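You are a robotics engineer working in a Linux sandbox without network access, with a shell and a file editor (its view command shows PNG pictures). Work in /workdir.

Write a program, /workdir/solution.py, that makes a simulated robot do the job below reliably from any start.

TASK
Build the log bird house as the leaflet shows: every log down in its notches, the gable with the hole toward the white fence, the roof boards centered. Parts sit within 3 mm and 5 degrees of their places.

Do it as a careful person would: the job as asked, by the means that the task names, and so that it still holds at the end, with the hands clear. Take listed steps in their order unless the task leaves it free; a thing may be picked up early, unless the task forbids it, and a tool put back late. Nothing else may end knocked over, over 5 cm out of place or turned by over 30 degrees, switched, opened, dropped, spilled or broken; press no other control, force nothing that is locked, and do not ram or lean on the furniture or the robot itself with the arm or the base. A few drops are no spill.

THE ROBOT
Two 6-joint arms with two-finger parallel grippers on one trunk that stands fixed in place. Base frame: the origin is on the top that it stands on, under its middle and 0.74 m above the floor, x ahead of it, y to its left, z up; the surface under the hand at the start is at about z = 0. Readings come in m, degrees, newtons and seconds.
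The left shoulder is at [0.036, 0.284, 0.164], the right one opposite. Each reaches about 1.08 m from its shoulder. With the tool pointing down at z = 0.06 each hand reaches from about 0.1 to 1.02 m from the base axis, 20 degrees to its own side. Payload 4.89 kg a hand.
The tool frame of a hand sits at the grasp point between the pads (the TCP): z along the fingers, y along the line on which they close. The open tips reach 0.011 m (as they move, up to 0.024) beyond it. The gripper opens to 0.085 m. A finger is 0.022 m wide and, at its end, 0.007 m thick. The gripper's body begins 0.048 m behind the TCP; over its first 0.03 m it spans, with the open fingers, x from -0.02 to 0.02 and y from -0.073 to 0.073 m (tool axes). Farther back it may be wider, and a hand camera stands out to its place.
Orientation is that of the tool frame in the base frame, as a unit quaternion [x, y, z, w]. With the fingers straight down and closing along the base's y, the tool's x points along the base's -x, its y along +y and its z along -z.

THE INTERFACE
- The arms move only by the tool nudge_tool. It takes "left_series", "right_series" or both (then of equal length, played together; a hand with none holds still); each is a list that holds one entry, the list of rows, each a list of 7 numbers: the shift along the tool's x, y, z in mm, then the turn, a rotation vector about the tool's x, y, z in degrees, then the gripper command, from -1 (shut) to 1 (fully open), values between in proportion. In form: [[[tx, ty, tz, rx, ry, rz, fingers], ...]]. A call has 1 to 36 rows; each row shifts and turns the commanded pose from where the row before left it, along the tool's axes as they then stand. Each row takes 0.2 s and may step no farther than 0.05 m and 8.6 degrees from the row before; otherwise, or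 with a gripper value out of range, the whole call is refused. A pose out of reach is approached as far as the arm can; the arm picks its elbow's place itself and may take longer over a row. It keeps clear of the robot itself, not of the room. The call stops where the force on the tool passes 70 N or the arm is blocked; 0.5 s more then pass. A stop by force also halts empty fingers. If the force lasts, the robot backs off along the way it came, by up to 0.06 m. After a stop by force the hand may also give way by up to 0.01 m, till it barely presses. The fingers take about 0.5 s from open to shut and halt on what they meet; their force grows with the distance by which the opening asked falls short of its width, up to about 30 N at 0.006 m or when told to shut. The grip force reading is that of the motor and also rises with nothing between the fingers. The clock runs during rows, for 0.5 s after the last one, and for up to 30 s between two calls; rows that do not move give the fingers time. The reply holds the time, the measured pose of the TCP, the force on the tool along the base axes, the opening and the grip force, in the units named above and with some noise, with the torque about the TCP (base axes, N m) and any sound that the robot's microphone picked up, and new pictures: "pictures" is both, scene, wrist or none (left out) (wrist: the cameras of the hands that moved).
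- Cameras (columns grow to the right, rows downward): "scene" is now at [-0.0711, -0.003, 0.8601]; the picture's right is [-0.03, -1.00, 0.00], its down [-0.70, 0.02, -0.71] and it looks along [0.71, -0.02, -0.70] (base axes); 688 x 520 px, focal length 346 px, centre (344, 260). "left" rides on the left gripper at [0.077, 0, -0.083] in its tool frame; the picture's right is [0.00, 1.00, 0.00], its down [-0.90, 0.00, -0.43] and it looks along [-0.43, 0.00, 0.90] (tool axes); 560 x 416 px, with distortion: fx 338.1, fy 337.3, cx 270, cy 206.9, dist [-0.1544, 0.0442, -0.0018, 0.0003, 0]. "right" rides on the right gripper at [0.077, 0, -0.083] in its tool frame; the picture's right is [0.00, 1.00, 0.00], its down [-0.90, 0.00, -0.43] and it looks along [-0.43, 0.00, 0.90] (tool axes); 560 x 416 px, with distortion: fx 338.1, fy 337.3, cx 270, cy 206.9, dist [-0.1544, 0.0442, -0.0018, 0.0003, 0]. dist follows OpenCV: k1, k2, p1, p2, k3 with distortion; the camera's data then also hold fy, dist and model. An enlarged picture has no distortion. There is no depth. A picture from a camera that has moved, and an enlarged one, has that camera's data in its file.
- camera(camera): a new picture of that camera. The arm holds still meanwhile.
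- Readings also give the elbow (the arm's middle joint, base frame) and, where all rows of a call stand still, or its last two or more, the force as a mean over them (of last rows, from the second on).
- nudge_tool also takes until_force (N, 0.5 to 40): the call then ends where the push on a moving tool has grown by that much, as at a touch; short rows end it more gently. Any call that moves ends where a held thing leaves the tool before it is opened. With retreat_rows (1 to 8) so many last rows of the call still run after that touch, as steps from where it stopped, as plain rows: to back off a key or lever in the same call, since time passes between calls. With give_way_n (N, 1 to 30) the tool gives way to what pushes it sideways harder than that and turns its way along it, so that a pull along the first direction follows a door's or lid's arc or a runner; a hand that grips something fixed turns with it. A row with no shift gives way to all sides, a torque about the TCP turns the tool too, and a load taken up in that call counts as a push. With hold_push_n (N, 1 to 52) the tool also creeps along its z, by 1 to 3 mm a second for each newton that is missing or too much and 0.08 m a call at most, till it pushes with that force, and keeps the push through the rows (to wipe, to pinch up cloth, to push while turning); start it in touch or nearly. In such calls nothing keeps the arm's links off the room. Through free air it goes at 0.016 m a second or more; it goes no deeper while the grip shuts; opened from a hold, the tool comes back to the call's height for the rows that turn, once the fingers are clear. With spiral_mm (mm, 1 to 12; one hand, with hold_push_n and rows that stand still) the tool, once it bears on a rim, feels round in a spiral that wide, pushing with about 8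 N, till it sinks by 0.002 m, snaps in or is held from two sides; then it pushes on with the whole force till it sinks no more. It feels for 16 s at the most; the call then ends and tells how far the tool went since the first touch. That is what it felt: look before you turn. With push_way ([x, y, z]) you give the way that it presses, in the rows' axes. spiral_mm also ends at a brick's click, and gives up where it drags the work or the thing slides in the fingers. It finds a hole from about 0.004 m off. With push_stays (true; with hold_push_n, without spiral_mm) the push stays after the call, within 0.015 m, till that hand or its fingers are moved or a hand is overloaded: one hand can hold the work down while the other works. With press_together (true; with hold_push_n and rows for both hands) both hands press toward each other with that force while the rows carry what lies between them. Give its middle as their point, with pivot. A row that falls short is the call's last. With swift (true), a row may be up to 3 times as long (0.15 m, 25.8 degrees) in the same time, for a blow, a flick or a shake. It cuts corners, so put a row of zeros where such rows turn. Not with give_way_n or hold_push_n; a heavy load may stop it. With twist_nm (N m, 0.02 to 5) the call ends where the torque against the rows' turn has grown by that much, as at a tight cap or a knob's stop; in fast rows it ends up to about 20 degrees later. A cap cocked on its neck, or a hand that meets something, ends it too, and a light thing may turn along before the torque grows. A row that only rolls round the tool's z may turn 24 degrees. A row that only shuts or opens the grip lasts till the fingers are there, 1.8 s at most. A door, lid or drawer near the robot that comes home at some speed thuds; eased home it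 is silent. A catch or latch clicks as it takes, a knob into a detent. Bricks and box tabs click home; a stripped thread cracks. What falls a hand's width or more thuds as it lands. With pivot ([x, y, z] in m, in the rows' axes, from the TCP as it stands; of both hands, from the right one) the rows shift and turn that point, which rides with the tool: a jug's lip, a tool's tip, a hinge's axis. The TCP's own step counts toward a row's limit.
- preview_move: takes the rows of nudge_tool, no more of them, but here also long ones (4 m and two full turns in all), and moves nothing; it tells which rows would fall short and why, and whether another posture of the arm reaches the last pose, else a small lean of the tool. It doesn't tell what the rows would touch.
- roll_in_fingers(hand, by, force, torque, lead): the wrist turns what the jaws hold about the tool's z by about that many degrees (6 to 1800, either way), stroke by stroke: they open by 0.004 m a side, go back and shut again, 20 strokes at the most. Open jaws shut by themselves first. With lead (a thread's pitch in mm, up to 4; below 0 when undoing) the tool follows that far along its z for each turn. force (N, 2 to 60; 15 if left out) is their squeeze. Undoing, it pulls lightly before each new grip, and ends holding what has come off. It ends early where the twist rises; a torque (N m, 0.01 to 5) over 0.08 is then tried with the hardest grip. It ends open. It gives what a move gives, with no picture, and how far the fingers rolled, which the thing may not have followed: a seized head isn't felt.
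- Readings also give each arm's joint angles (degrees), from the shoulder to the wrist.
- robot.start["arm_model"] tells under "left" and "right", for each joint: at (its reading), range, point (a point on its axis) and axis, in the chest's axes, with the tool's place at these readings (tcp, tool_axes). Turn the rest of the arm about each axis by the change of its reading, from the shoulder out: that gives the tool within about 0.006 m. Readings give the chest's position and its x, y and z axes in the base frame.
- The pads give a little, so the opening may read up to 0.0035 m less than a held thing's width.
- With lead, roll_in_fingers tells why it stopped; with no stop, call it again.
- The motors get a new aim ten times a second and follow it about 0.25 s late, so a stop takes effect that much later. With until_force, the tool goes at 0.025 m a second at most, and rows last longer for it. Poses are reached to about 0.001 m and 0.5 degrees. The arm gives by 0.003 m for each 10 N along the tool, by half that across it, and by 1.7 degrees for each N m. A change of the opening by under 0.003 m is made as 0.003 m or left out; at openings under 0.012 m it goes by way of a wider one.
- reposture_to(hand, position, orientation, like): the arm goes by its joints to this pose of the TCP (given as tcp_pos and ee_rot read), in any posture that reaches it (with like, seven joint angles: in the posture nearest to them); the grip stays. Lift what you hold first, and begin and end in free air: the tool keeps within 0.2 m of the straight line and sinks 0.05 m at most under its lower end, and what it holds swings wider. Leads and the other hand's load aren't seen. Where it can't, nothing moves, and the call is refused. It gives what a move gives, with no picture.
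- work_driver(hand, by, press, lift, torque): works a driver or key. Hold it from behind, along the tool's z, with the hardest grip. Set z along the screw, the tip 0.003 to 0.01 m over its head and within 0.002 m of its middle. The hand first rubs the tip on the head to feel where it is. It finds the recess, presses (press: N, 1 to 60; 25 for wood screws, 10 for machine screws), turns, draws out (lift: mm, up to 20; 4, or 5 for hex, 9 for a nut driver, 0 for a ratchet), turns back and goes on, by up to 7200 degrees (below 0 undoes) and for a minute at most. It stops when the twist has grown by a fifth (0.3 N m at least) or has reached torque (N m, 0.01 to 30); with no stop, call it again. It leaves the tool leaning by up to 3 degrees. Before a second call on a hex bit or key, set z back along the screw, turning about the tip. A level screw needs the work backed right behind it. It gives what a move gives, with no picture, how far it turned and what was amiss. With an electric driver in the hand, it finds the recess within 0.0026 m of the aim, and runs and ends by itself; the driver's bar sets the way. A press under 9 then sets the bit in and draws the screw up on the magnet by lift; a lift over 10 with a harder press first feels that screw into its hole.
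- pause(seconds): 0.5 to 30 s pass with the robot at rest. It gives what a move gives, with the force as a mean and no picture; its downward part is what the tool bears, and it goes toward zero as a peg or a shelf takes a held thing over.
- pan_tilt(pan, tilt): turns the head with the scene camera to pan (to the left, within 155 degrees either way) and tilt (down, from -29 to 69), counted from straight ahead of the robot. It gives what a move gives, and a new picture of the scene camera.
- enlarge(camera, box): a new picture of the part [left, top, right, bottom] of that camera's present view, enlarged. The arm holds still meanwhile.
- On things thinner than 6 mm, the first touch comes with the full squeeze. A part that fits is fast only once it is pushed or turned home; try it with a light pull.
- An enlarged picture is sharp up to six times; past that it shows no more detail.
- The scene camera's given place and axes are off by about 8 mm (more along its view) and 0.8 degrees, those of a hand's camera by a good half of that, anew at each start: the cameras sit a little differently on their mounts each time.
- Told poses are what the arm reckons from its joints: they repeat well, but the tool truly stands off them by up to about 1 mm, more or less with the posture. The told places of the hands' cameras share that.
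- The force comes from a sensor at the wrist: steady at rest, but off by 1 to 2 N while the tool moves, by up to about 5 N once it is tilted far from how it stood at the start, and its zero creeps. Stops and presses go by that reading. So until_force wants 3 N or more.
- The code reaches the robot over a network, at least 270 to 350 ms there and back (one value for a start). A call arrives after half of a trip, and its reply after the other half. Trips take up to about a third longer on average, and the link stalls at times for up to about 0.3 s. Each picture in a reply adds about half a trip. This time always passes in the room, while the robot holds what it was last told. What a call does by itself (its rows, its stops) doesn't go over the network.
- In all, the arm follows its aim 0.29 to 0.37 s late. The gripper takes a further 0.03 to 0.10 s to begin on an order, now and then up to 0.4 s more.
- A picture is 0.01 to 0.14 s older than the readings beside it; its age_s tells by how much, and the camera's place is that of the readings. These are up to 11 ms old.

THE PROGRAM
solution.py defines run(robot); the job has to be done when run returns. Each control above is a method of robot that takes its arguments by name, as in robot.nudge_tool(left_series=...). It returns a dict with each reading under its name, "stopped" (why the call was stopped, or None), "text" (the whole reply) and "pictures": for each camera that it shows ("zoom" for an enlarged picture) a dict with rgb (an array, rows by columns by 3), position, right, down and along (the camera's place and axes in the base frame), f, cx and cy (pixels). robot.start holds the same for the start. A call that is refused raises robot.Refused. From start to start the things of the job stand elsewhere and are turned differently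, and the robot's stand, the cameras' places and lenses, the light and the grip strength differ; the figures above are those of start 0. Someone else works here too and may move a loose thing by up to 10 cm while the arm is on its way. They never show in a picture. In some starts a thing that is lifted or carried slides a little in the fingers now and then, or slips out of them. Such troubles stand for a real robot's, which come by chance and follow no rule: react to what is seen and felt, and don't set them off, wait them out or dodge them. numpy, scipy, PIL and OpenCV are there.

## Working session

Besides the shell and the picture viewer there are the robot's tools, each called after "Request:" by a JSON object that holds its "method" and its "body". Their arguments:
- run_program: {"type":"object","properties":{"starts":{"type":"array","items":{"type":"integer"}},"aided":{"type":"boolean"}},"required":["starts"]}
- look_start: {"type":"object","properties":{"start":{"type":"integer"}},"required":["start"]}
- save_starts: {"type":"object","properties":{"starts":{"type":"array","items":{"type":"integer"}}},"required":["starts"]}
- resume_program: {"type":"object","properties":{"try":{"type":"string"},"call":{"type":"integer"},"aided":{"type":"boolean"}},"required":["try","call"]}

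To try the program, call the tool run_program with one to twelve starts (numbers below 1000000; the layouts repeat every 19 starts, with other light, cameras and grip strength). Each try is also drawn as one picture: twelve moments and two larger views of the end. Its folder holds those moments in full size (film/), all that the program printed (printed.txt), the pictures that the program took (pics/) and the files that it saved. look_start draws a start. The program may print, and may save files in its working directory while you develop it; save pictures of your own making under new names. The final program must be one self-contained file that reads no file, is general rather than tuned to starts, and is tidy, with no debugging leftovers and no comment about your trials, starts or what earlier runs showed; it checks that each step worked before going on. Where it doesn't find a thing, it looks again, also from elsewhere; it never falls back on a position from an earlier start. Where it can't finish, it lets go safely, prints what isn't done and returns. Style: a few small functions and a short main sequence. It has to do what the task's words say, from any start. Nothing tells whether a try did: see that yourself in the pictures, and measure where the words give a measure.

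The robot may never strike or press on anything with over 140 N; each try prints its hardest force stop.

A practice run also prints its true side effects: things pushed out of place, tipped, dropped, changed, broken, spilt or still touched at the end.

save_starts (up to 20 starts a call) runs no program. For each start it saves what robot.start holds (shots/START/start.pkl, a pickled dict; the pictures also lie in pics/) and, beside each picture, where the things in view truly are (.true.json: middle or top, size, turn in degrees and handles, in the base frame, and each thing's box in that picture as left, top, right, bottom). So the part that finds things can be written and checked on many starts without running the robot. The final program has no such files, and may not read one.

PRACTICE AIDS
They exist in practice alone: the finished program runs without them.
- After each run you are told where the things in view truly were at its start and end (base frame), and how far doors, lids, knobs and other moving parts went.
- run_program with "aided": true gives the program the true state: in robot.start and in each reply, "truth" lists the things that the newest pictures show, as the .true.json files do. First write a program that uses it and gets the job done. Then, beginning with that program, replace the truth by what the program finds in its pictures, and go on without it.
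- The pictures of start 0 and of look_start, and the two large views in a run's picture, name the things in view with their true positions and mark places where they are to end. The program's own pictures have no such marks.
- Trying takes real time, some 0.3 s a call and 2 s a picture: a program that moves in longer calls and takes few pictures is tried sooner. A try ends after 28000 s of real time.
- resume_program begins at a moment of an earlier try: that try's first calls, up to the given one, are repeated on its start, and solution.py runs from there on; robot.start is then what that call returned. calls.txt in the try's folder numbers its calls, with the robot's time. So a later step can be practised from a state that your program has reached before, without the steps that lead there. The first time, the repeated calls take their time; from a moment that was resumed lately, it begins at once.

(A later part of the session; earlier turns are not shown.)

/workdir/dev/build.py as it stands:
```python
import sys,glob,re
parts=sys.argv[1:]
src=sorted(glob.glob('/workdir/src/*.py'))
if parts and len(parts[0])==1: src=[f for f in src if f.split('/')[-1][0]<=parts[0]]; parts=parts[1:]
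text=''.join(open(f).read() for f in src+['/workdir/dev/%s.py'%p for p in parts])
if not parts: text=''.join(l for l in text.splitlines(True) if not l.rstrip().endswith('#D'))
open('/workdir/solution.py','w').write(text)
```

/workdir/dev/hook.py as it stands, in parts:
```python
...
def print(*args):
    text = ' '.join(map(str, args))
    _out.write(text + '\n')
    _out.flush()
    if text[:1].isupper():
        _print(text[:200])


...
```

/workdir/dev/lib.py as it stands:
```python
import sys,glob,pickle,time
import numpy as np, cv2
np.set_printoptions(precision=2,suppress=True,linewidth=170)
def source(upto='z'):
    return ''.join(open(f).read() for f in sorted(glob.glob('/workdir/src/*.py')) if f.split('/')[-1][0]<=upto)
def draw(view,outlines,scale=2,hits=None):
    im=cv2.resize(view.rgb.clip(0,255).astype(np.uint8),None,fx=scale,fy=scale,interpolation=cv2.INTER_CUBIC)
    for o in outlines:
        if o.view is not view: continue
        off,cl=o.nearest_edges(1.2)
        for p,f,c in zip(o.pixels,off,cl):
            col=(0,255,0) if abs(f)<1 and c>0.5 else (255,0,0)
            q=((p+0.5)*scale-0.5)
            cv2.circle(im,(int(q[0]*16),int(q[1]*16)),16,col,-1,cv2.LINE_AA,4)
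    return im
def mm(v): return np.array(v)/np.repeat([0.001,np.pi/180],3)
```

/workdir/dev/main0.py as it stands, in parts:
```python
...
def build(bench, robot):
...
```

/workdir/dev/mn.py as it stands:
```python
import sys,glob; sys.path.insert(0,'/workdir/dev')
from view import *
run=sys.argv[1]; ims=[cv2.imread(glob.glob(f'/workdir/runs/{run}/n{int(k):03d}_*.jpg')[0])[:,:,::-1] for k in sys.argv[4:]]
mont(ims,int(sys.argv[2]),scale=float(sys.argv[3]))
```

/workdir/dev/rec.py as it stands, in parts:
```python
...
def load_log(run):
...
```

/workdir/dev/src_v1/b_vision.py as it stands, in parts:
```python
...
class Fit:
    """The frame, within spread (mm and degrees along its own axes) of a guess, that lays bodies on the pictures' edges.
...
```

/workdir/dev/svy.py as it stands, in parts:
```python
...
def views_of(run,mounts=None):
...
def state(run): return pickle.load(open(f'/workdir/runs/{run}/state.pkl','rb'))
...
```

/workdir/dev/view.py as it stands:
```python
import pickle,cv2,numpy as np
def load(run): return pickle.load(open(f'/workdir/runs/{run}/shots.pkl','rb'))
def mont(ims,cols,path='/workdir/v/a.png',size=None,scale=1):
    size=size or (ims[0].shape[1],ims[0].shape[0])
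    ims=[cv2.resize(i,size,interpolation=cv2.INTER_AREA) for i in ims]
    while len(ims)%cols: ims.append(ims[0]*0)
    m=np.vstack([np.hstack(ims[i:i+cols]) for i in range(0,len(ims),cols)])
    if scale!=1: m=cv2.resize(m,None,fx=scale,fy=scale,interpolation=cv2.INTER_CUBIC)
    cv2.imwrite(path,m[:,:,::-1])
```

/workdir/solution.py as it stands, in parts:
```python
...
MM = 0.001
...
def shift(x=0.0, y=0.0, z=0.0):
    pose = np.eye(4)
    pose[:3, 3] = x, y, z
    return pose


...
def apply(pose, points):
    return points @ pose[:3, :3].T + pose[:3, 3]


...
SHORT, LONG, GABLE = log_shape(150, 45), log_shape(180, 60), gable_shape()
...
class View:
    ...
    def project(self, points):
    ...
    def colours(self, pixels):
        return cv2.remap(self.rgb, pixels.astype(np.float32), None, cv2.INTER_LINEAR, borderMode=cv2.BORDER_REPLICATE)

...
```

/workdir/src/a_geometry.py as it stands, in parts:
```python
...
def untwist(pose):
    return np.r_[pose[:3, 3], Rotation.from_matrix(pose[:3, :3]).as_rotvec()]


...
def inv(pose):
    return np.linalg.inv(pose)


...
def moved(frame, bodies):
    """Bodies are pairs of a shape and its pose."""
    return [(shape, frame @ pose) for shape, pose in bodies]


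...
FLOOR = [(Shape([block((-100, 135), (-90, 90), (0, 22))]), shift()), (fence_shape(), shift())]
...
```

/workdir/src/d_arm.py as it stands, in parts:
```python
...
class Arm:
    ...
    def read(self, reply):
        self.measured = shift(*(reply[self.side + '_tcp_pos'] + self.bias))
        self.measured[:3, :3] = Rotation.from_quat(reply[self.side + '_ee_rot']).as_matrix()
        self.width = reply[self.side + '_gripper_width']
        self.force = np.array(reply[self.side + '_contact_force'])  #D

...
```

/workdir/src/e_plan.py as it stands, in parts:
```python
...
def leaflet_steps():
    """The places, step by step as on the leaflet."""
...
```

```bash
cd /workdir
grep -v "probe\|stand options" runs/016_start0/out.txt | sed -n 9,150p | cut -c1-170
```

```text
loose 8 19 s [ 719. -192.   21.] 0.87 | s [ 684. -478.    5.] 0.88 | l [ 905. -116.   -2.] 0.83 | l [ 924. -172.   -6.] 0.83 | r [886. 305.  -6.] 0.92 | r [876. 381.   4.
gable [731.  284.6 -78.2] 0.862369689300891 ring 0.53065765
gable [654.4 206.2  79.2] 0.8546061703694754 ring 0.1424874
short log in layer 1 call 66
  cost 2.3
  take right short log [ 685.4 -405.3  -20.6] +10/+16 lean 0
    match 0.84 [ 0.45 -0.4  -0.65 -0.03  0.25  0.1 ]
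    width 19.9 None
  put right short log in layer 1 [-60.   0.  33.]
    held 0.64 [ 0.9   0.67  0.44  0.   -0.12 -0.12] house 0.82 [ 0.75 -0.42 -0.33 -0.34 -0.09 -0.04] [0.11 0.07 0.18 0.06]
    held 0.61 [-1.37 -0.03 -1.19  0.03  0.07  0.01] house 0.75 [-0.05  0.06  0.19 -0.01  0.04  0.02] [0.11 0.07 0.18 0.06]
    held 0.59 [-0.03 -0.04 -0.25  0.05  0.02 -0.06] house 0.79 [ 0.39 -0.14 -0.13 -0.05  0.01 -0.01] [0.11 0.07 0.18 0.06]
  [call 82 t=261.3] stopped in row 14 (right hand): the force on the tool changed by as much as was asked; the commanded pose now lies on the row's line, as far along as 
    down stopped in row 14 (right hand): the force on the tool changed by as much as was asked; the commanded pose now lies on the row's line, as far along as the tool go
    seated 0.76 [-0.52  0.11  0.94 -0.8  -0.11  0.21] [0.2  0.2  0.4  2.19 0.54 0.1 ] house 0.75
short log in layer 1 call 85
  cost 3.0
stands [(array([ 122.8, -125.8,   -0.2]), np.float64(0.77)), (array([ 535.4, -219. ,  179.8]), np.float64(0.94))]
  take left short log [ 708.4 -105.1   -6.1] +0/+0 lean 0
    match 0.88 [ 2.2  -0.21 -0.49  0.05  0.38  0.14]
    width 19.9 None
  put left short log in layer 1 [60.  0. 33.]
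    held 0.56 [-0.08 -0.1  -1.22 -0.01 -0.22  0.04] house 0.65 [ 1.14 -0.66  1.14  0.34  0.08  0.06] [0.09 0.07 0.1  0.04]
    held 0.69 [ 0.08  0.17 -1.26  0.    0.15  0.15] house 0.66 [ 0.09 -0.01  0.07  0.17  0.16  0.04] [0.08 0.07 0.1  0.04]
    held 0.70 [ 0.03  0.02 -0.13  0.03  0.05  0.02] house 0.65 [-0.27  0.2  -0.11  0.03  0.03 -0.02] [0.09 0.07 0.1  0.04]
    down None short 0.8 [-0.5  1.5  2.5]
    seated 0.81 [ 0.05 -0.29  1.    0.41  0.36 -0.08] [0.13 0.18 0.39 2.06 0.35 0.1 ] house 0.64
long log in layer 1 call 125
  cost 0.0
  take left long log [835.7 163.2   4.2] +0/+0 lean 0
    match 0.89 [ 0.26 -0.84  0.4   0.03  0.43  0.  ]
    width 19.9 None
  put left long log in layer 1 [  0. -45.  44.]
    held 0.71 [-0.12 -0.13 -0.43  0.   -0.11  0.04] house 0.78 [-0.    0.23 -0.43 -0.59 -0.27 -0.08] [0.09 0.08 0.16 0.06]
    held 0.68 [ 0.04  0.03 -0.13 -0.01 -0.09  0.04] house 0.78 [-0.02  0.1   0.03 -0.13  0.02  0.03] [0.1  0.08 0.14 0.06]
  [call 138 t=413.8] stopped in row 14 (left hand): the force on the tool changed by as much as was asked; the commanded pose now lies on the row's line, as far along as 
    down stopped in row 14 (left hand): the force on the tool changed by as much as was asked; the commanded pose now lies on the row's line, as far along as the tool got
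    held 0.70 [ 0.01 -0.01 -0.02 -0.01 -0.02 -0.  ] house 0.78 [-0.15 -0.15 -0.04 -0.09  0.05 -0.04] [0.09 0.08 0.14 0.06]
  [call 141 t=421.1] stopped in row 14 (left hand): the force on the tool changed by as much as was asked; the commanded pose now lies on the row's line, as far along as 
    down stopped in row 14 (left hand): the force on the tool changed by as much as was asked; the commanded pose now lies on the row's line, as far along as the tool got
    held 0.67 [ 0.02 -0.   -0.07 -0.03 -0.01  0.03] house 0.77 [ 0.13  0.1   0.29 -0.09  0.06 -0.03] [0.1  0.08 0.15 0.06]
    down None short -0.3 [-0.8 -0.7  1.6]
    seated 0.71 [-0.16  0.16 -0.27 -0.14 -0.12  0.  ] [0.12 0.21 0.42 2.32 0.34 0.08] house 0.77
long log in layer 1 call 147
  cost 3.1
stands [(array([123.8, 126.3,  -0.3]), np.float64(0.75)), (array([ 537.7,  217. , -179.7]), np.float64(0.88))]
  take right long log [ 926.4 -342.3   24.9] +0/+8 lean 0
    match 0.89 [ 0.16 -1.76 -0.95  0.01 -0.33 -0.09]
    width 19.9 None
  put right long log in layer 1 [ 0. 45. 44.]
    held 0.76 [-0.38  0.7   0.05 -0.03 -0.16 -0.02] house 0.73 [-2.13  0.04 -1.41  0.7   0.22 -0.15] [0.12 0.1  0.17 0.08]
    held 0.78 [-0.04 -0.04  0.01 -0.03 -0.11 -0.01] house 0.68 [ 0.12  0.13 -0.17  0.12 -0.09  0.  ] [0.12 0.1  0.16 0.09]
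    held 0.73 [ 0.    0.   -0.01 -0.02 -0.11  0.01] house 0.70 [ 0.25 -0.13  0.31  0.04  0.02  0.01] [0.12 0.1  0.15 0.09]
    down None short 1.5 [-1.3 -0.1  3.5]
    seated 0.80 [ 0.13  0.14  1.35 -0.6  -0.51  0.12] [0.16 0.19 0.36 2.09 0.36 0.07] house 0.71
short log in layer 2 call 190
  cost 0.0
  take right short log [ 718.8 -191.9   20.8] +0/+0 lean 0
    match 0.88 [-0.24  0.35 -1.22 -0.02  0.42 -0.11]
    width 0.0 None
TROUBLE 197 the fingers missed the short log
loose 1 15 l [ 905. -115.   -2.] 0.90 | s [ 682. -146.   17.] 0.90 | s [ 684. -478.    5.] 0.86
short log in layer 2 call 199
  cost 0.0
  take left short log [ 681.9 -145.8   17.3] +0/+0 lean 0
    match 0.91 [ 1.71 -2.06  0.79  0.05  0.31  0.04]
    width 19.9 None
  put left short log in layer 2 [-60.   0.  55.]
    held 0.61 [-0.82 -0.12  0.09  0.05 -0.07  0.02] house 0.67 [ 2.71 -0.14  1.66 -1.06 -0.29  0.25] [0.1  0.09 0.14 0.06]
    held 0.67 [ 0.53  0.06 -0.3   0.03  0.04 -0.02] house 0.67 [-0.1  -0.09 -0.25 -0.14 -0.02  0.04] [0.1  0.08 0.14 0.06]
    down None short 0.9 [0.  0.4 2.9]
    seated 0.78 [-0.01  0.49  0.79  0.33 -0.71 -0.13] [0.23 0.19 0.51 2.05 0.42 0.1 ] house 0.69
short log in layer 2 call 216
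  cost 0.6
  take right short log [ 683.6 -478.     4.9] +10/+16 lean 0
    match 0.91 [ 0.39 -0.29 -0.02 -0.01  0.13 -0.07]
    width 19.9 None
  put right short log in layer 2 [60.  0. 55.]
    held 0.70 [ 0.31  0.56 -0.28  0.06 -0.06 -0.21] house 0.77 [-2.31  0.54 -0.21  0.02  0.01 -0.26] [0.07 0.08 0.13 0.05]
    held 0.75 [-0.    0.    0.02  0.05 -0.02  0.01] house 0.75 [ 0.01 -0.14  0.31  0.07 -0.08  0.03] [0.07 0.07 0.13 0.04]
    held 0.74 [-0.01  0.02  0.    0.06 -0.02  0.  ] house 0.74 [-0.35  0.09 -0.05 -0.03  0.05 -0.02] [0.07 0.07 0.12 0.04]
    down None short 0.7 [-0.5  0.6  2.6]
    seated 0.79 [ 0.41 -0.79  1.49 -0.26 -2.06 -0.26] [0.19 0.2  0.43 2.28 0.53 0.09] house 0.73
long log in layer 2 call 235
  cost 0.0
  take right long log [ 924.3 -172.2   -6.5] +0/+0 lean 0
    match 0.89 [ 0.01 -0.17 -0.47 -0.04  0.3   0.  ]
    width 20.3 None
  put right long log in layer 2 [  0. -45.  66.]
    held 0.77 [-1.18  0.96 -0.61 -0.04 -0.2  -0.01] house 0.72 [-0.3   1.14 -0.58 -0.12  0.18  0.02] [0.1  0.08 0.15 0.06]
    held 0.79 [ 0.94 -0.04 -0.55 -0.06 -0.   -0.05] house 0.71 [-0.35  0.   -0.34 -0.06  0.07  0.05] [0.1  0.08 0.14 0.06]
    down None short -0.1 [-0.3  0.3  1.8]
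    seated 0.78 [ 0.4  -0.2  -0.67  0.3  -0.16 -0.27] [0.13 0.18 0.37 2.08 0.3  0.07] house 0.71
long log in layer 2 call 251
  cost 0.1
  take right long log [ 919.7 -467.5   27.6] +0/+8 lean 0
    match 0.91 [-0.2  -1.05  1.27  0.01 -0.08 -0.08]
    width 19.9 None
  put right long log in layer 2 [ 0. 45. 66.]
    held 0.82 [ 0.24  0.71 -0.22 -0.03 -0.04 -0.02] house 0.81 [ 1.18 -1.17 -0.52  0.13 -0.11 -0.16] [0.17 0.1  0.19 0.07]
    held 0.74 [ 0.05 -0.03 -0.02 -0.01 -0.04 -0.01] house 0.79 [ 0.12  0.11 -0.14  0.11 -0.07  0.02] [0.18 0.1  0.2  0.08]
  [call 265 t=756.0] stopped in row 14 (right hand): the force on the tool changed by as much as was asked; the commanded pose now lies on the row's line, as far along as
    down stopped in row 14 (right hand): the force on the tool changed by as much as was asked; the commanded pose now lies on the row's line, as far along as the tool go
    held 0.78 [-0.05 -0.01  0.04 -0.01 -0.03  0.02] house 0.77 [ 0.06 -0.37 -0.24 -0.08  0.04  0.07] [0.19 0.1  0.21 0.08]
  [call 268 t=763.6] stopped in row 14 (right hand): the force on the tool changed by as much as was asked; the commanded pose now lies on the row's line, as far along as
    down stopped in row 14 (right hand): the force on the tool changed by as much as was asked; the commanded pose now lies on the row's line, as far along as the tool go
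    held 0.78 [ 0.01  0.01 -0.   -0.02 -0.02 -0.  ] house 0.72 [-0.26  0.04  0.08 -0.31  0.11  0.12] [0.19 0.1  0.21 0.08]
  [call 271 t=771.1] stopped in row 14 (right hand): the force on the tool changed by as much as was asked; the commanded pose now lies on the row's line, as far along as
    down stopped in row 14 (right hand): the force on the tool changed by as much as was asked; the commanded pose now lies on the row's line, as far along as the tool go
TROUBLE 272 the long log in layer 2 does not go down
  set down [620.  40. 120.]
loose 1 12 l [621.  40. -60.] 0.70
long log in layer 2 call 279
  cost 0.1
  take right long log [621.2  40.  -60.1] +0/+8 lean 0
    match 0.91 [-1.62 -0.72  0.62  0.02 -0.01 -0.03]
    width 19.9 None
  put right long log in layer 2 [ 0. 45. 66.]
    held 0.78 [-0.17  0.63  0.36 -0.03  0.   -0.11] house 0.73 [-0.05  0.27  0.25 -0.23  0.03 -0.01] [0.19 0.1  0.2  0.07]
    held 0.78 [-0.01 -0.02  0.05 -0.02  0.02 -0.01] house 0.71 [ 0.21 -0.05 -0.1  -0.2   0.05  0.02] [0.2  0.1  0.23 0.09]
  [call 294 t=843.2] stopped in row 14 (right hand): the force on the tool changed by as much as was asked; the commanded pose now lies on the row's line, as far along as
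    down stopped in row 14 (right hand): the force on the tool changed by as much as was asked; the commanded pose now lies on the row's line, as far along as the tool go
    held 0.79 [-0.05  0.01  0.09  0.01  0.03 -0.02] house 0.63 [-0.34 -0.22 -0.2  -0.12  0.17  0.14] [0.2  0.1  0.23 0.08]
    held 0.79 [-0.09  0.    0.03 -0.01  0.02  0.02] house 0.67 [ 0.14  0.2   0.4  -0.2   0.01 -0.02] [0.2  0.1  0.22 0.08]
    held 0.79 [-0.05  0.02  0.06  0.    0.02  0.01] house 0.65 [-0.3  -0.04  0.21 -0.23  0.02 -0.02] [0.2  0.1  0.23 0.08]
  [call 301 t=855.5] stopped in row 11 (right hand): the force on the tool changed by as much as was asked; the commanded pose now lies on the row's line, as far along as
    down stopped in row 11 (right hand): the force on the tool changed by as much as was asked; the commanded pose now lies on the row's line, as far along as the tool go
    held 0.78 [ 0.03 -0.01 -0.07  0.01  0.04 -0.01] house 0.72 [ 0.4  -0.11 -0.11  0.07 -0.1  -0.02] [0.2  0.1  0.23 0.08]
    held 0.78 [ 0.05  0.   -0.05  0.03  0.04  0.  ] house 0.70 [-0.09 -0.05 -0.1  -0.08 -0.02 -0.04] [0.19 0.1  0.22 0.08]
  [call 306 t=865.5] stopped in row 14 (right hand): the force on the tool changed by as much as was asked; the commanded pose now lies on the row's line, as far along as
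    down stopped in row 14 (right hand): the force on the tool changed by as much as was asked; the commanded pose now lies on the row's line, as far along as the tool go
TROUBLE 307 the long log in layer 2 does not go down
  set down [620.  40. 120.]
loose 1 12 l [623.  40. -60.] 0.67
long log in layer 2 call 314
  cost 0.1
  take right long log [622.6  40.  -59.7] +0/+8 lean 0
    match 0.89 [-2.   -0.72  0.41  0.01 -0.06 -0.07]
    width 19.9 None
  put right long log in layer 2 [ 0. 45. 66.]
    held 0.76 [-0.12  0.63  0.2  -0.04  0.1  -0.04] house 0.66 [ 0.41 -0.02  0.74  0.52 -0.31 -0.13] [0.2  0.1  0.21 0.07]
    held 0.76 [-0.04 -0.01  0.1   0.02  0.11 -0.04] house 0.67 [ 0.49 -0.15 -0.04  0.72 -0.32 -0.09] [0.2  0.1  0.19 0.08]
```

View /workdir/runs/016_start0/film.png

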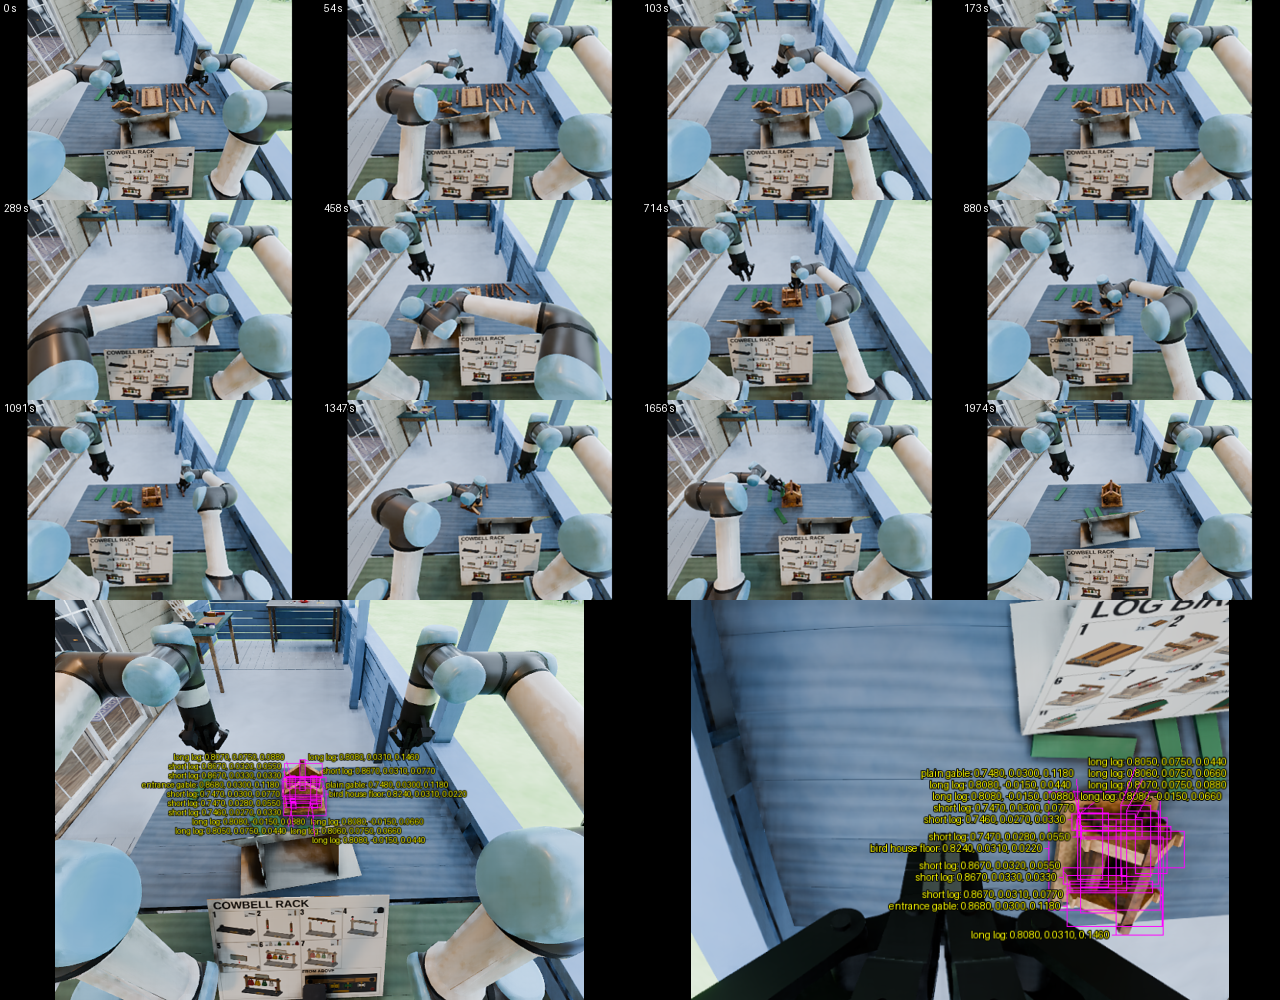

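```bash
cd /workdir && cat > dev/show.sh <<'E'
#!/bin/bash
# compact view of a run's dev log
grep -v "stand options\|^stands\|\] stopped in row\|^loose" runs/$1/out.txt | sed 's/stopped in row \([0-9]*\).*\( short -\?[0-9]\)/row \1\2/; s/  */ /g; s/\[ /[/g'
E
chmod +x dev/show.sh; dev/show.sh 016_start0 | grep "put\|down\|seated\|TROUBLE\|take \|hand over" | cut -c1-120 | sed -n 9,110p
```

```text
 take left long log [835.7 163.2 4.2] +0/+0 lean 0
 put left long log in layer 1 [0. -45. 44.]
 down row 14 short 3.1 [0. 0.4 -1.2]
 down row 14 short 2.3 [-0.1 0.7 -0.2]
 down None short -0.3 [-0.8 -0.7 1.6]
 seated 0.71 [-0.16 0.16 -0.27 -0.14 -0.12 0. ] [0.12 0.21 0.42 2.32 0.34 0.08] house 0.77
 take right long log [926.4 -342.3 24.9] +0/+8 lean 0
 put right long log in layer 1 [0. 45. 44.]
 down None short 1.5 [-1.3 -0.1 3.5]
 seated 0.80 [0.13 0.14 1.35 -0.6 -0.51 0.12] [0.16 0.19 0.36 2.09 0.36 0.07] house 0.71
 take right short log [718.8 -191.9 20.8] +0/+0 lean 0
TROUBLE 197 the fingers missed the short log
 take left short log [681.9 -145.8 17.3] +0/+0 lean 0
 put left short log in layer 2 [-60. 0. 55.]
 down None short 0.9 [0. 0.4 2.9]
 seated 0.78 [-0.01 0.49 0.79 0.33 -0.71 -0.13] [0.23 0.19 0.51 2.05 0.42 0.1 ] house 0.69
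 take right short log [683.6 -478. 4.9] +10/+16 lean 0
 put right short log in layer 2 [60. 0. 55.]
 down None short 0.7 [-0.5 0.6 2.6]
 seated 0.79 [0.41 -0.79 1.49 -0.26 -2.06 -0.26] [0.19 0.2 0.43 2.28 0.53 0.09] house 0.73
 take right long log [924.3 -172.2 -6.5] +0/+0 lean 0
 put right long log in layer 2 [0. -45. 66.]
 down None short -0.1 [-0.3 0.3 1.8]
 seated 0.78 [0.4 -0.2 -0.67 0.3 -0.16 -0.27] [0.13 0.18 0.37 2.08 0.3 0.07] house 0.71
 take right long log [919.7 -467.5 27.6] +0/+8 lean 0
 put right long log in layer 2 [0. 45. 66.]
 down row 14 short 2.2 [-0.2 0.4 1.1]
 down row 14 short 2.3 [-0.3 0.3 0.9]
 down row 14 short 2.9 [-0.4 0.2 1.4]
TROUBLE 272 the long log in layer 2 does not go down
 set down [620. 40. 120.]
 take right long log [621.2 40. -60.1] +0/+8 lean 0
 put right long log in layer 2 [0. 45. 66.]
 down row 14 short 3.2 [0.6 0.1 1.6]
 down row 11 short 6.5 [0.1 -1.4 -1.4]
 down row 14 short 3.6 [0.2 0.2 1. ]
TROUBLE 307 the long log in layer 2 does not go down
 set down [620. 40. 120.]
 take right long log [622.6 40. -59.7] +0/+8 lean 0
 put right long log in layer 2 [0. 45. 66.]
 down row 14 short 1.2 [0.3 0.7 1. ]
 seated 0.80 [-0.83 0.1 1.17 -0.3 0.84 -0.06] [0.16 0.18 0.37 2.06 0.35 0.07] house 0.74
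 take right short log [717.1 -271. -8.9] +0/+0 lean 0
 put right short log in layer 3 [-60. 0. 77.]
 down row 14 short 2.9 [0. 0.5 -0.6]
 down None short -0.2 [-0.2 0.3 1.1]
 seated 0.83 [-0.03 -0.03 -0.17 -0.14 0.08 -0.32] [0.15 0.18 0.36 2.01 0.32 0.08] house 0.78
 take right short log [736.3 -330. 6.8] +20/+16 lean 0
 put right short log in layer 3 [60. 0. 77.]
 down row 14 short 1.8 [-0.4 0.8 0.9]
 seated 0.81 [-1.46 0.02 1.46 -1.01 -0.34 0.27] [0.19 0.2 0.3 2.23 0.46 0.09] house 0.69
 take right long log [917.3 -217.9 0.1] +0/+0 lean 0
 put right long log in layer 3 [0. -45. 88.]
 down None short 0.2 [-0.7 0.2 2.5]
 seated 0.76 [0.12 -0.47 -0.2 0.08 -0.61 0.18] [0.11 0.19 0.37 2.11 0.3 0.07] house 0.71
 take right long log [916.5 -265. 1.3] -20/+0 lean 0
 put right long log in layer 3 [0. 45. 88.]
 down None short 0.5 [-1.3 1. 2.3]
 seated 0.78 [0.99 0.24 0.67 0.44 -0.05 0.11] [0.16 0.18 0.39 2.07 0.27 0.07] house 0.68
 take left gable [654.6 206.5 78.8] +0/+0 lean 0
 put left plain gable [-60. 0. 88.]
 down None short -0.4 [0.2 0.5 2.2]
 seated 0.81 [-1.22 -0.4 0.45 -0.63 0.14 0.32] [0.17 0.17 0.24 0.23 0.17 0.08] house 0.68
 take left gable [731.4 285.5 -78.1] +0/+16 lean 0
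 put left gable with the hole [60. 0. 88.]
 down row 13 short 5.1 [0.5 0.3 1.2]
 down row 13 short 4.8 [0.7 -0.2 1.6]
 down row 13 short 4.7 [1.2 -0.1 1.3]
TROUBLE 483 the gable with the hole does not go down
 set down [620. 40. -120.]
 take left gable [620. 40. -120.] +0/+16 lean 0
 put left gable with the hole [60. 0. 88.]
 down row 14 short 1.9 [0.5 0.1 1.2]
 seated 0.81 [-0.07 0.09 2.66 -1.35 0.05 0.23] [0.14 0.2 0.31 0.24 0.18 0.1 ] house 0.70
 take right long log [905.3 -115.1 -1.7] +30/+35 lean 0
 put right ridge log [0. 0. 149.]
 down None short -1.8 [-0.1 0.9 1.1]
 seated 0.74 [-1.87 0.78 -2.32 0.18 -1.26 0.01] [0.3 0.21 0.55 2.3 0.58 0.09] house 0.74
 take left roof board [886.1 304.7 -6.4] -10/+0 lean 0
 put left lower roof board [0. 62. 116.]
 down row 12 short 6.5 [0.8 -0.2 2.8]
 down row 10 short 9.4 [1.5 0.4 1.6]
 down row 13 short 6.7 [1. -0.4 2.7]
TROUBLE 554 the lower roof board does not go down
 set down [620. 120. -150.]
 take left roof board [875.8 381.1 3.8] -10/+0 lean 0
 put left lower roof board [0. 62. 116.]
 down row 11 short 9.1 [0.8 0. 2.8]
 down row 11 short 9.3 [1.5 -0.3 2. ]
 down row 11 short 8.5 [1.1 0. 1.4]
TROUBLE 584 the lower roof board does not go down
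 set down [620. 200. -150.]
 take left roof board [618.9 201.2 29.6] -10/+0 lean 0
 put left lower roof board [0. 62. 116.]
 down row 11 short 7.8 [1.7 -0.7 1.2]
 down row 11 short 8.5 [1.6 -1. 1.3]
 down row 14 short 3.6 [1.8 0.3 1.5]
TROUBLE 610 the lower roof board does not go down
 set down [620. 200. -150.]
 take left roof board [872. 235.3 2.6] -10/+0 lean 0
 put left lower roof board [0. 62. 116.]
 down row 11 short 7.0 [1.5 0.1 1.9]
```

```bash
cd /workdir && cat > dev/t2.py <<'E'
exec(open('/workdir/dev/svy.py').read())
import glob,re
run=sys.argv[1]
S=state(run); V=views_of(run,S['mounts'])
places=[p for s in leaflet_steps() for p in s]
states=sorted((int(re.findall(r'state(\d+)',f)[0]),pickle.load(open(f,'rb'))) for f in glob.glob(f'/workdir/runs/{run}/state[0-9]*.pkl'))
F0=S['floor']; prev=0
for call,st in states:
    built=[next(p for p in places if np.allclose(p.pose,q,atol=4e-3) and p.name==n) for n,q in st['built']]
    if len(built)==prev: continue
    prev=len(built)
    v=[v for v in V if v.call<=call][-1]
    bodies=[(p.kind.shape,p.pose) for p in built]
    fl=Fit([v],FLOOR,F0,(5,5,.7,.2,.2,2),moved(F0,bodies))
    top=Fit([v],bodies[-3:],fl.pose,(5,5,.7,.2,.2,4),moved(fl.pose,FLOOR+bodies[:-3]))
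    print(call,v.side[0],built[-1].name[:20].ljust(20),'floor %.2f %3d'%(fl.match,len(fl.hits)),mm(untwist(inv(F0)@fl.pose)),'top %.2f'%top.match,mm(untwist(inv(fl.pose)@top.pose))[[0,1,2,5]],'used',mm(untwist(inv(F0)@st['floor'])))
E
python3 dev/t2.py 016_start0; dev/show.sh 016_start0 | grep "probe" | cut -c1-120 | awk 'NR<=12 || (NR>60 && NR<=70)'; dev/show.sh 016_start0 | grep -B8 -A3 "slipped" | cut -c1-150
```

```text
85 r short log in layer 1 floor 0.79 366 [ 0.54 -0.33 -0.23 -0.19 -0.06 -0.06] top 0.74 [-0.31 -0.27  0.68  0.2 ] used [ 1.09 -0.5  -0.27 -0.41 -0.04 -0.03]
125 l short log in layer 1 floor 0.64 435 [ 2.53 -1.3   0.69 -0.01  0.1   0.01] top 0.80 [0.18 0.03 0.94 0.02] used [ 2.04 -0.96  0.84  0.14  0.22  0.05]
147 l long log in layer 1  floor 0.76 265 [ 2.18 -0.75  0.03 -0.28 -0.02 -0.03] top 0.72 [-0.35  0.49  0.39 -0.05] used [ 1.99 -0.68  0.69 -0.76  0.08 -0.06]
190 r long log in layer 1  floor 0.85 215 [ 0.16 -1.14 -0.69  0.51 -0.01  0.14] top 0.72 [ 0.08  1.22  0.63 -0.35] used [ 0.22 -0.65 -0.58  0.11  0.23 -0.2 ]
216 l short log in layer 2 floor 0.76 234 [ 2.48 -1.09  0.24 -0.07  0.06  0.06] top 0.75 [-0.37  0.95  0.78 -0.17] used [ 2.83 -0.9   0.82 -1.09 -0.08  0.08]
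235 r short log in layer 2 floor 0.78 321 [ 0.74 -0.29  0.02 -0.13 -0.   -0.05] top 0.78 [ 0.11  0.83  1.01 -0.16] used [ 0.19 -0.41  0.85 -1.03 -0.11 -0.16]
251 r long log in layer 2  floor 0.82 204 [-0.1   0.4  -0.67 -0.2  -0.09 -0.  ] top 0.68 [ 0.1   1.    0.83 -0.33] used [-0.45  0.71 -0.09 -1.2   0.14 -0.09]
337 r long log in layer 2  floor 0.79 109 [ 0.12 -0.72 -0.16 -0.    0.03 -0.06] top 0.70 [0.59 0.24 0.7  0.09] used [ 1.85 -0.62 -0.59 -0.21 -0.97 -0.21]
356 r short log in layer 3 floor 0.84 198 [-0.24 -0.3   0.32  0.04 -0.03  0.04] top 0.83 [ 0.61  0.35  0.16 -0.47] used [-0.22 -0.22  0.76  0.06  0.5  -0.1 ]
372 r short log in layer 3 floor 0.77 338 [ 0.35 -0.27  0.24  0.08  0.03  0.  ] top 0.69 [ 1.11 -0.5   0.36  0.02] used [ 0.56 -0.21  0.25 -0.55  0.59 -0.09]
390 r long log in layer 3  floor 0.89 241 [-0.36  0.12 -0.4  -0.17 -0.13 -0.02] top 0.77 [ 0.93 -0.58  0.66 -0.01] used [-0.21  0.53  0.19  0.34  0.74 -0.17]
408 r long log in layer 3  floor 0.86 210 [-0.11  0.14  0.38  0.02 -0.04 -0.01] top 0.79 [1.24 0.05 0.29 0.13] used [-0.6  -0.16 -0.02  0.05  0.84 -0.05]
425 l plain gable          floor 0.74 375 [ 2.53 -0.98  0.51  0.04  0.04  0.06] top 0.78 [ 0.93 -0.16  0.58  0.39] used [ 2.74 -0.78  1.15  0.25  0.64  0.17]
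505 l gable with the hole  floor 0.73 257 [ 2.47 -0.84  0.41 -0.02 -0.01  0.07] top 0.81 [ 2.54 -0.33  0.68  0.01] used [ 2.64 -0.77  0.17  0.4   1.18 -0.08]
522 r ridge log            floor 0.78 262 [-0.25  0.02 -0.62  0.08  0.06  0.05] top 0.70 [ 2.48 -0.8   0.59  0.09] used [-0.05 -0.25  0.71  0.46  1.42  0.15]
 probe gripped w 19.9 tight 0.82 37 [0.87 0.67 0.49 0.02 -0.15 -0.06] free 39 [0.61 -1.41 1.32]
 probe lifted w 19.9 tight 0.77 31 [0.59 0.63 -0.52 0.05 -0.02 -0.08] free 37 [0.02 -1.87 -0.13]
 probe sight w 19.9 tight 0.64 16 [0.9 0.67 0.44 0. -0.12 -0.12] free 20 [-0.07 -1.79 -0.21]
 probe sight w 19.9 tight 0.61 13 [-1.37 -0.03 -1.19 0.03 0.07 0.01] free 19 [-1.26 -1.35 0.46]
 probe sight w 19.9 tight 0.59 11 [-0.03 -0.04 -0.25 0.05 0.02 -0.06] free 12 [0.01 -0.18 0.25]
 probe gripped w 19.9 tight 0.86 44 [0.11 -0.05 -0.18 0.06 -0.01 0.27] free 45 [0.11 -0.24 -0.07]
 probe lifted w 19.9 tight 0.89 47 [0.21 -0.03 -0.59 0.02 -0.21 0.29] free 47 [0.23 -0.69 -0.36]
 probe sight w 19.9 tight 0.56 7 [-0.08 -0.1 -1.22 -0.01 -0.22 0.04] free 18 [0.02 -2.63 -0.04]
 probe sight w 19.9 tight 0.69 24 [0.08 0.17 -1.26 0. 0.15 0.15] free 19 [0.06 -0.19 -0.49]
 probe sight w 19.9 tight 0.70 25 [0.03 0.02 -0.13 0.03 0.05 0.02] free 24 [0.03 -0.11 0.1 ]
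 probe gripped w 19.9 tight 0.84 39 [-0.23 -0.11 0.08 0.04 0.07 0.09] free 39 [-0.26 0.15 0.18]
 probe lifted w 19.9 tight 0.90 44 [-0.11 -0.19 -0.5 0.01 -0.18 0.03] free 44 [-0.05 -0.63 -0.37]
 probe gripped w 19.9 tight 0.86 43 [-0.62 0.72 -0.15 0. 0.07 -0.01] free 41 [-0.49 -0.04 0.37]
 probe lifted w 19.9 tight 0.83 40 [-0.57 0.69 -0.52 0.04 -0.09 0.03] free 38 [0.18 -1.27 0.04]
 probe sight w 19.9 tight 0.75 29 [-0.58 0.65 -0.54 0.01 -0.08 -0. ] free 32 [-0.68 -0.72 -0.47]
 probe sight w 19.9 tight 0.74 28 [-0.06 -0.01 -0.02 -0.01 -0.09 0. ] free 24 [0.72 -0.87 -0.01]
 probe gripped w 19.9 tight 0.84 38 [-0.4 0.59 -0.07 0.02 -0.15 -0.06] free 44 [0.41 -0.58 -0.18]
 probe lifted w 19.9 tight 0.83 38 [-0.35 0.65 -0.44 0.04 -0.35 0.08] free 44 [0.61 -1.16 -0.58]
 probe sight w 19.9 tight 0.75 28 [0.46 0.63 -0.8 0.01 -0.21 -0.01] free 29 [0.58 -1.1 -0.5 ]
 probe sight w 19.9 tight 0.74 28 [0.04 -0.01 -0.14 0.01 -0.13 -0.02] free 27 [0.1 -0.24 -0.27]
 probe sight w 19.9 tight 0.71 24 [0.05 -0. -0.09 0.02 -0.08 -0. ] free 24 [0.08 -0.17 -0.19]
 probe gripped w 19.9 tight 0.75 29 [0.24 0.69 -0.91 0.06 -0.06 -0. ] free 38 [-0.53 -2.77 0.15]
lower roof board call 646
 cost 0.1
 take left roof board [617.8 120.9 29.8] -10/+0 lean 0
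 match 0.95 [1.54 -1.01 2.43 0.01 -0.05 -0.01]
 width 37.8 None
 probe gripped w 37.8 tight 0.94 42 [0.72 0.03 0.07 0.01 0.01 -0.05] free 42 [0.72 0.02 0.07]
 probe lifted w 0.0 tight 0.45 -4 [1.81 2.59 -0.13 -0.04 -0.02 -2.08] free 2 [-1.11 -4.56 -16.28]
 put left lower roof board [0. 62. 116.]
TROUBLE 654 the roof board slipped out of the fingers
lower roof board call 656
 cost 0.1
 take left roof board [618.9 -38.9 -91.1] -10/+0 lean 0
```

```bash
cd /workdir && ls runs/016_start0/n*.jpg | sed 's/.*\/n//; s/.jpg//' | tr '\n' ' ' | cut -c1000-1900; dev/show.sh 016_start0 | grep -A22 "lower roof board call 522" | cut -c1-150
```

```text
6_lifted 097_sight 098_sight 099_sight 100_seated 101_take 102_gripped 103_lifted 104_sight 105_sight 106_seated 107_take 108_gripped 109_lifted 110_sight 111_sight 112_sight 113_sight 114_sight 115_take 116_gripped 117_lifted 118_sight 119_sight 120_seated 121_take 122_gripped 123_lifted 124_sight 125_sight 126_seated 127_take 128_gripped 129_lifted 130_sight 131_sight 132_sight 133_sight 134_sight 135_sight 136_sight 137_sight 138_sight 139_take 140_gripped 141_lifted 142_sight 143_sight 144_sight 145_sight 146_sight 147_sight 148_take 149_gripped 150_lifted 151_sight 152_sight 153_sight 154_sight 155_take 156_gripped 157_lifted 158_sight 159_sight 160_sight 161_sight 162_sight 163_sight 164_take 165_gripped 166_lifted 167_take 168_gripped 169_lifted 170_sight 171_sight 172_sight 173_sight 174_sight 175_sight 
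lower roof board call 522
 cost 0.1
 take left roof board [886.1 304.7 -6.4] -10/+0 lean 0
 match 0.95 [-0.04 -0.71 0.12 0.07 0.22 -0. ]
 width 37.8 None
 probe gripped w 37.8 tight 0.94 43 [-0.61 0.07 -0.68 -0.03 -0.08 0.07] free 43 [-0.61 -0.55 -0.36]
 probe lifted w 37.8 tight 0.90 40 [-0.56 0.04 -1.38 -0.06 -0.1 -0.01] free 40 [-0.57 -1.65 -0.02]
 put left lower roof board [0. 62. 116.]
 probe sight w 37.8 tight 0.93 42 [-0.48 -0.18 -0.28 -0. -0.05 -0.04] free 45 [-0.47 0.04 -0.55]
 held 0.93 [-0.48 -0.18 -0.28 -0. -0.05 -0.04] house 0.51 [2.16 -1.05 -0.98 0.25 0.02 -0.06] [0.12 0.17 0.24 0.08]
 probe sight w 37.8 tight 0.96 45 [-0.03 0.06 -0.02 0.01 -0.05 0.04] free 46 [-0.02 0.51 -0.69]
 held 0.96 [-0.03 0.06 -0.02 0.01 -0.05 0.04] house 0.50 [-0.38 0.28 -0.22 -0.34 0.05 -0.09] [0.11 0.14 0.2 0.07]
 probe sight w 37.8 tight 0.95 44 [0. -0. 0.05 0.01 -0.05 0.01] free 46 [0.02 0.54 -0.66]
 held 0.95 [0. -0. 0.05 0.01 -0.05 0.01] house 0.54 [0.13 -0.44 -0.11 -0.61 -0.05 -0.02] [0.1 0.14 0.19 0.06]
 probe sight w 37.8 tight 0.96 45 [0. -0.03 0. 0.01 -0.04 -0.03] free 46 [0.02 0.54 -0.69]
 held 0.96 [0. -0.03 0. 0.01 -0.04 -0.03] house 0.55 [-0.1 -0.25 -0.8 -0.49 0.18 0.06] [0.1 0.14 0.21 0.07]
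 down row 12 short 6.5 [0.8 -0.2 2.8]
 probe sight w 37.8 tight 0.81 30 [0.18 0.39 -0.85 -0.06 -0.09 0.62] free 44 [0.11 1.04 -3.73]
 held 0.81 [0.18 0.39 -0.85 -0.06 -0.09 0.62] house 0.57 [0.01 -0.34 0.41 -0.7 -0.22 -0.07] [0.11 0.13 0.2 0.07]
 probe sight w 37.8 tight 0.83 33 [-0. 0.07 -0.22 -0.03 -0.03 -0. ] free 45 [-0.05 1.64 -3.41]
 held 0.83 [-0. 0.07 -0.22 -0.03 -0.03 -0. ] house 0.60 [0.19 0.21 0.49 -0.36 -0.11 0.06] [0.11 0.13 0.18 0.07]
 probe sight w 37.8 tight 0.82 31 [-0. 0. -0.13 -0.02 -0.04 -0.01] free 44 [-0.04 1.74 -3.29]
 held 0.82 [-0. 0. -0.13 -0.02 -0.04 -0.01] house 0.59 [-0.01 -0.55 -0.19 -0.17 -0.01 -0.04] [0.11 0.13 0.18 0.07]
```

```bash
cd /workdir && python3 dev/mn.py 016_start0 2 0.7 120 126 128 133
```

```text
(no output)
```

View /workdir/v/a.png

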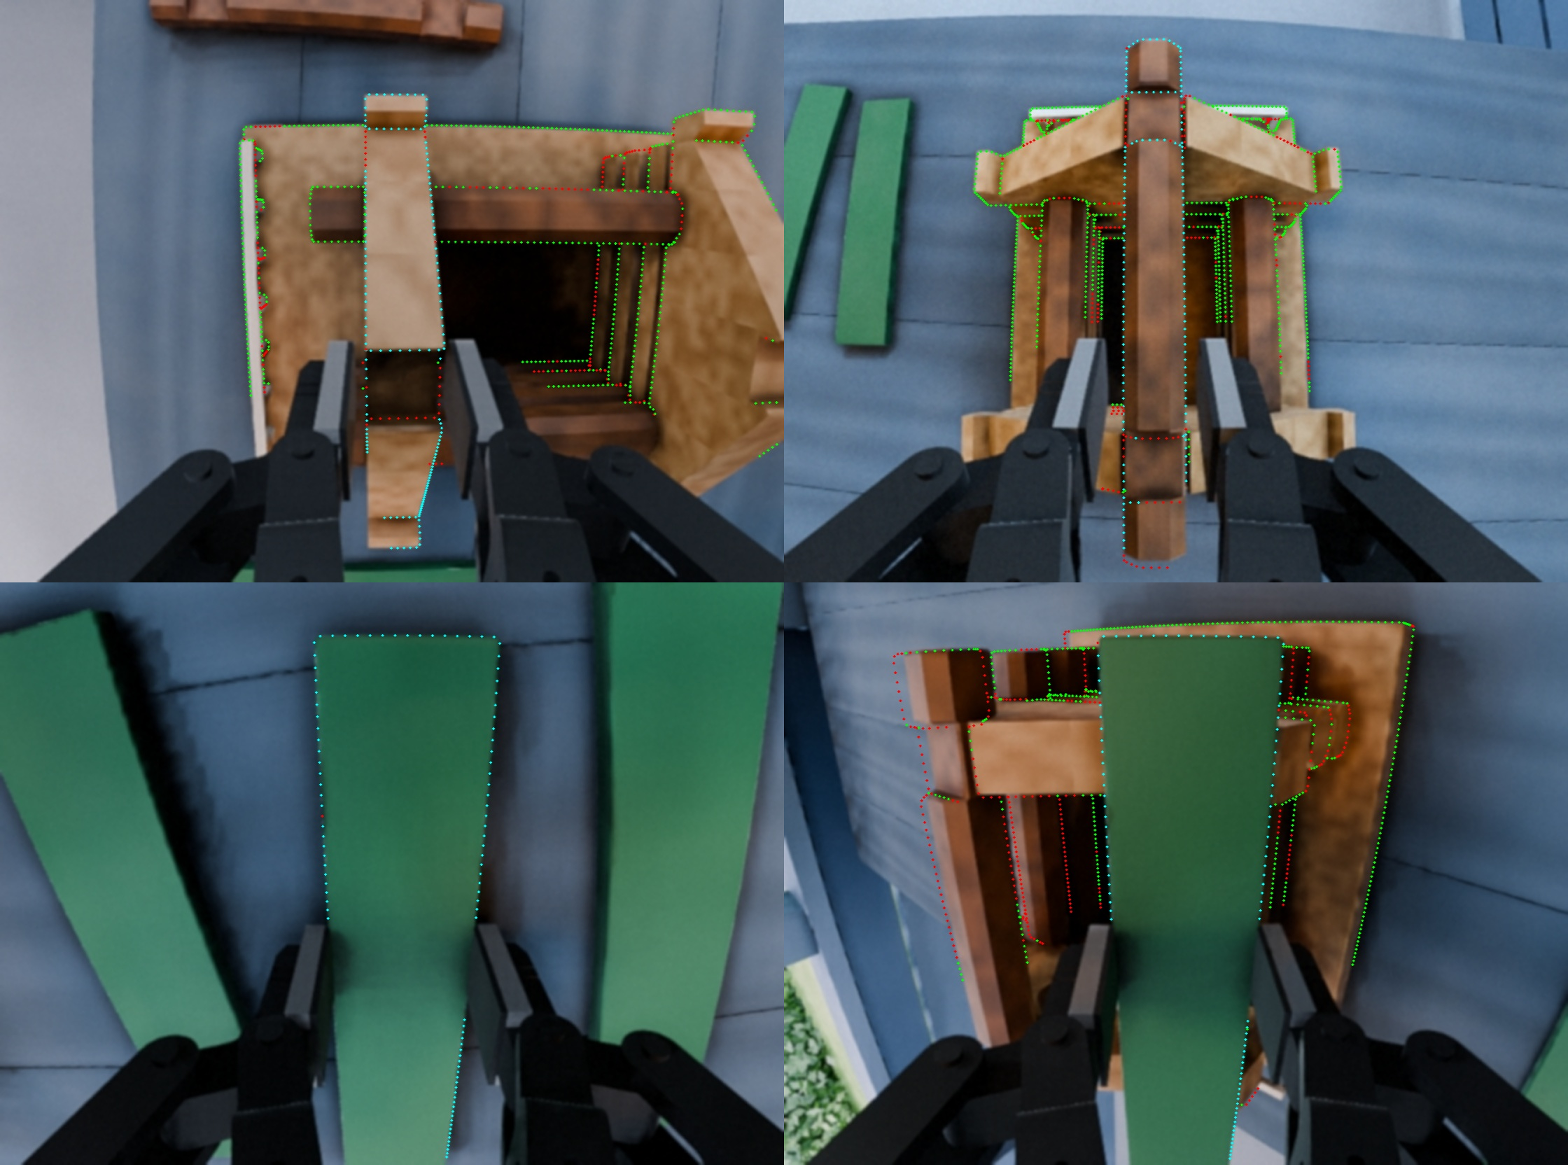

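```bash
cd /workdir && ls -l --time-style=full-iso runs/016_start0/{solution.py,state.pkl,state522.pkl,out.txt,film.png} | awk '{print $7,$9}'; tail -3 runs/016_start0/calls.txt | cut -c1-200; grep -m1 "stopped in row 14" runs/016_start0/out.txt; grep -B3 "slipped" runs/016_start0/out.txt | cut -c1-250; cat > dev/t3.py <<'E'
exec(open('/workdir/dev/svy.py').read())
run='016_start0'; S=state(run); V=views_of(run,S['mounts'])
L=load_log(run)
print([ (k,L[k][2]['stopped']) for k in range(648,656)])
ims=[]
for v,g in zip([v for v in V if v.call<=66][-2:],[p for n,p,h in S['loose'] if n=='gable']):
    f=max((Fit([v],[(GABLE,shift())],p,(6,6,1,1,.5,3)) for n,p,h in S['loose'] if n=='gable'),key=lambda f:f.support)
    face=np.sign(apply(inv(f.pose),v.pose[:3,3])[1])
    X,Z=np.meshgrid(np.arange(-90,90,.125),np.arange(68,-6,-.125))
    P=np.stack([X,0*X+10*face,Z],-1)*MM
    im=v.colours(v.project(apply(f.pose,P))).clip(0,255).astype(np.uint8).copy()
    for s in GABLE.solids:
        for x,y,z in s/MM: cv2.circle(im,(int((x+90)*8),int((68-z)*8)),2,(0,255,255),-1)
    cv2.line(im,(600,int((68-52.5)*8)),(680,int((68-52.5)*8)),(255,0,0))
    ims.append(im)
mont(ims,1)
E
python3 dev/t3.py
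```

```text
00:00:00.000000000 runs/016_start0/film.png
13:14:41.832518489 runs/016_start0/out.txt
12:26:47.179643626 runs/016_start0/solution.py
12:31:19.387792492 runs/016_start0/state.pkl
12:59:44.365249347 runs/016_start0/state522.pkl
711 1968.9 s nudge_tool
712 1970.1 s nudge_tool
713 1974.0 s nudge_tool
  [call 82 t=261.3] stopped in row 14 (right hand): the force on the tool changed by as much as was asked; the commanded pose now lies on the row's line, as far along as the tool got
  [call 653 t=1795.6] stopped in row 5 (left hand): the held thing left the tool; the commanded pose is now the measured one
    probe lifted   w 0.0 tight 0.45 -4 [ 1.81  2.59 -0.13 -0.04 -0.02 -2.08] free 2 [ -1.11  -4.56 -16.28]
  put left lower roof board [  0.  62. 116.]
TROUBLE 654 the roof board slipped out of the fingers
[(648, None), (649, None), (650, None), (651, None), (652, None), (653, 'stopped in row 5 (left hand): the held thing left the tool; the commanded pose is now the measured one'), (654, None), (655, None)]
```

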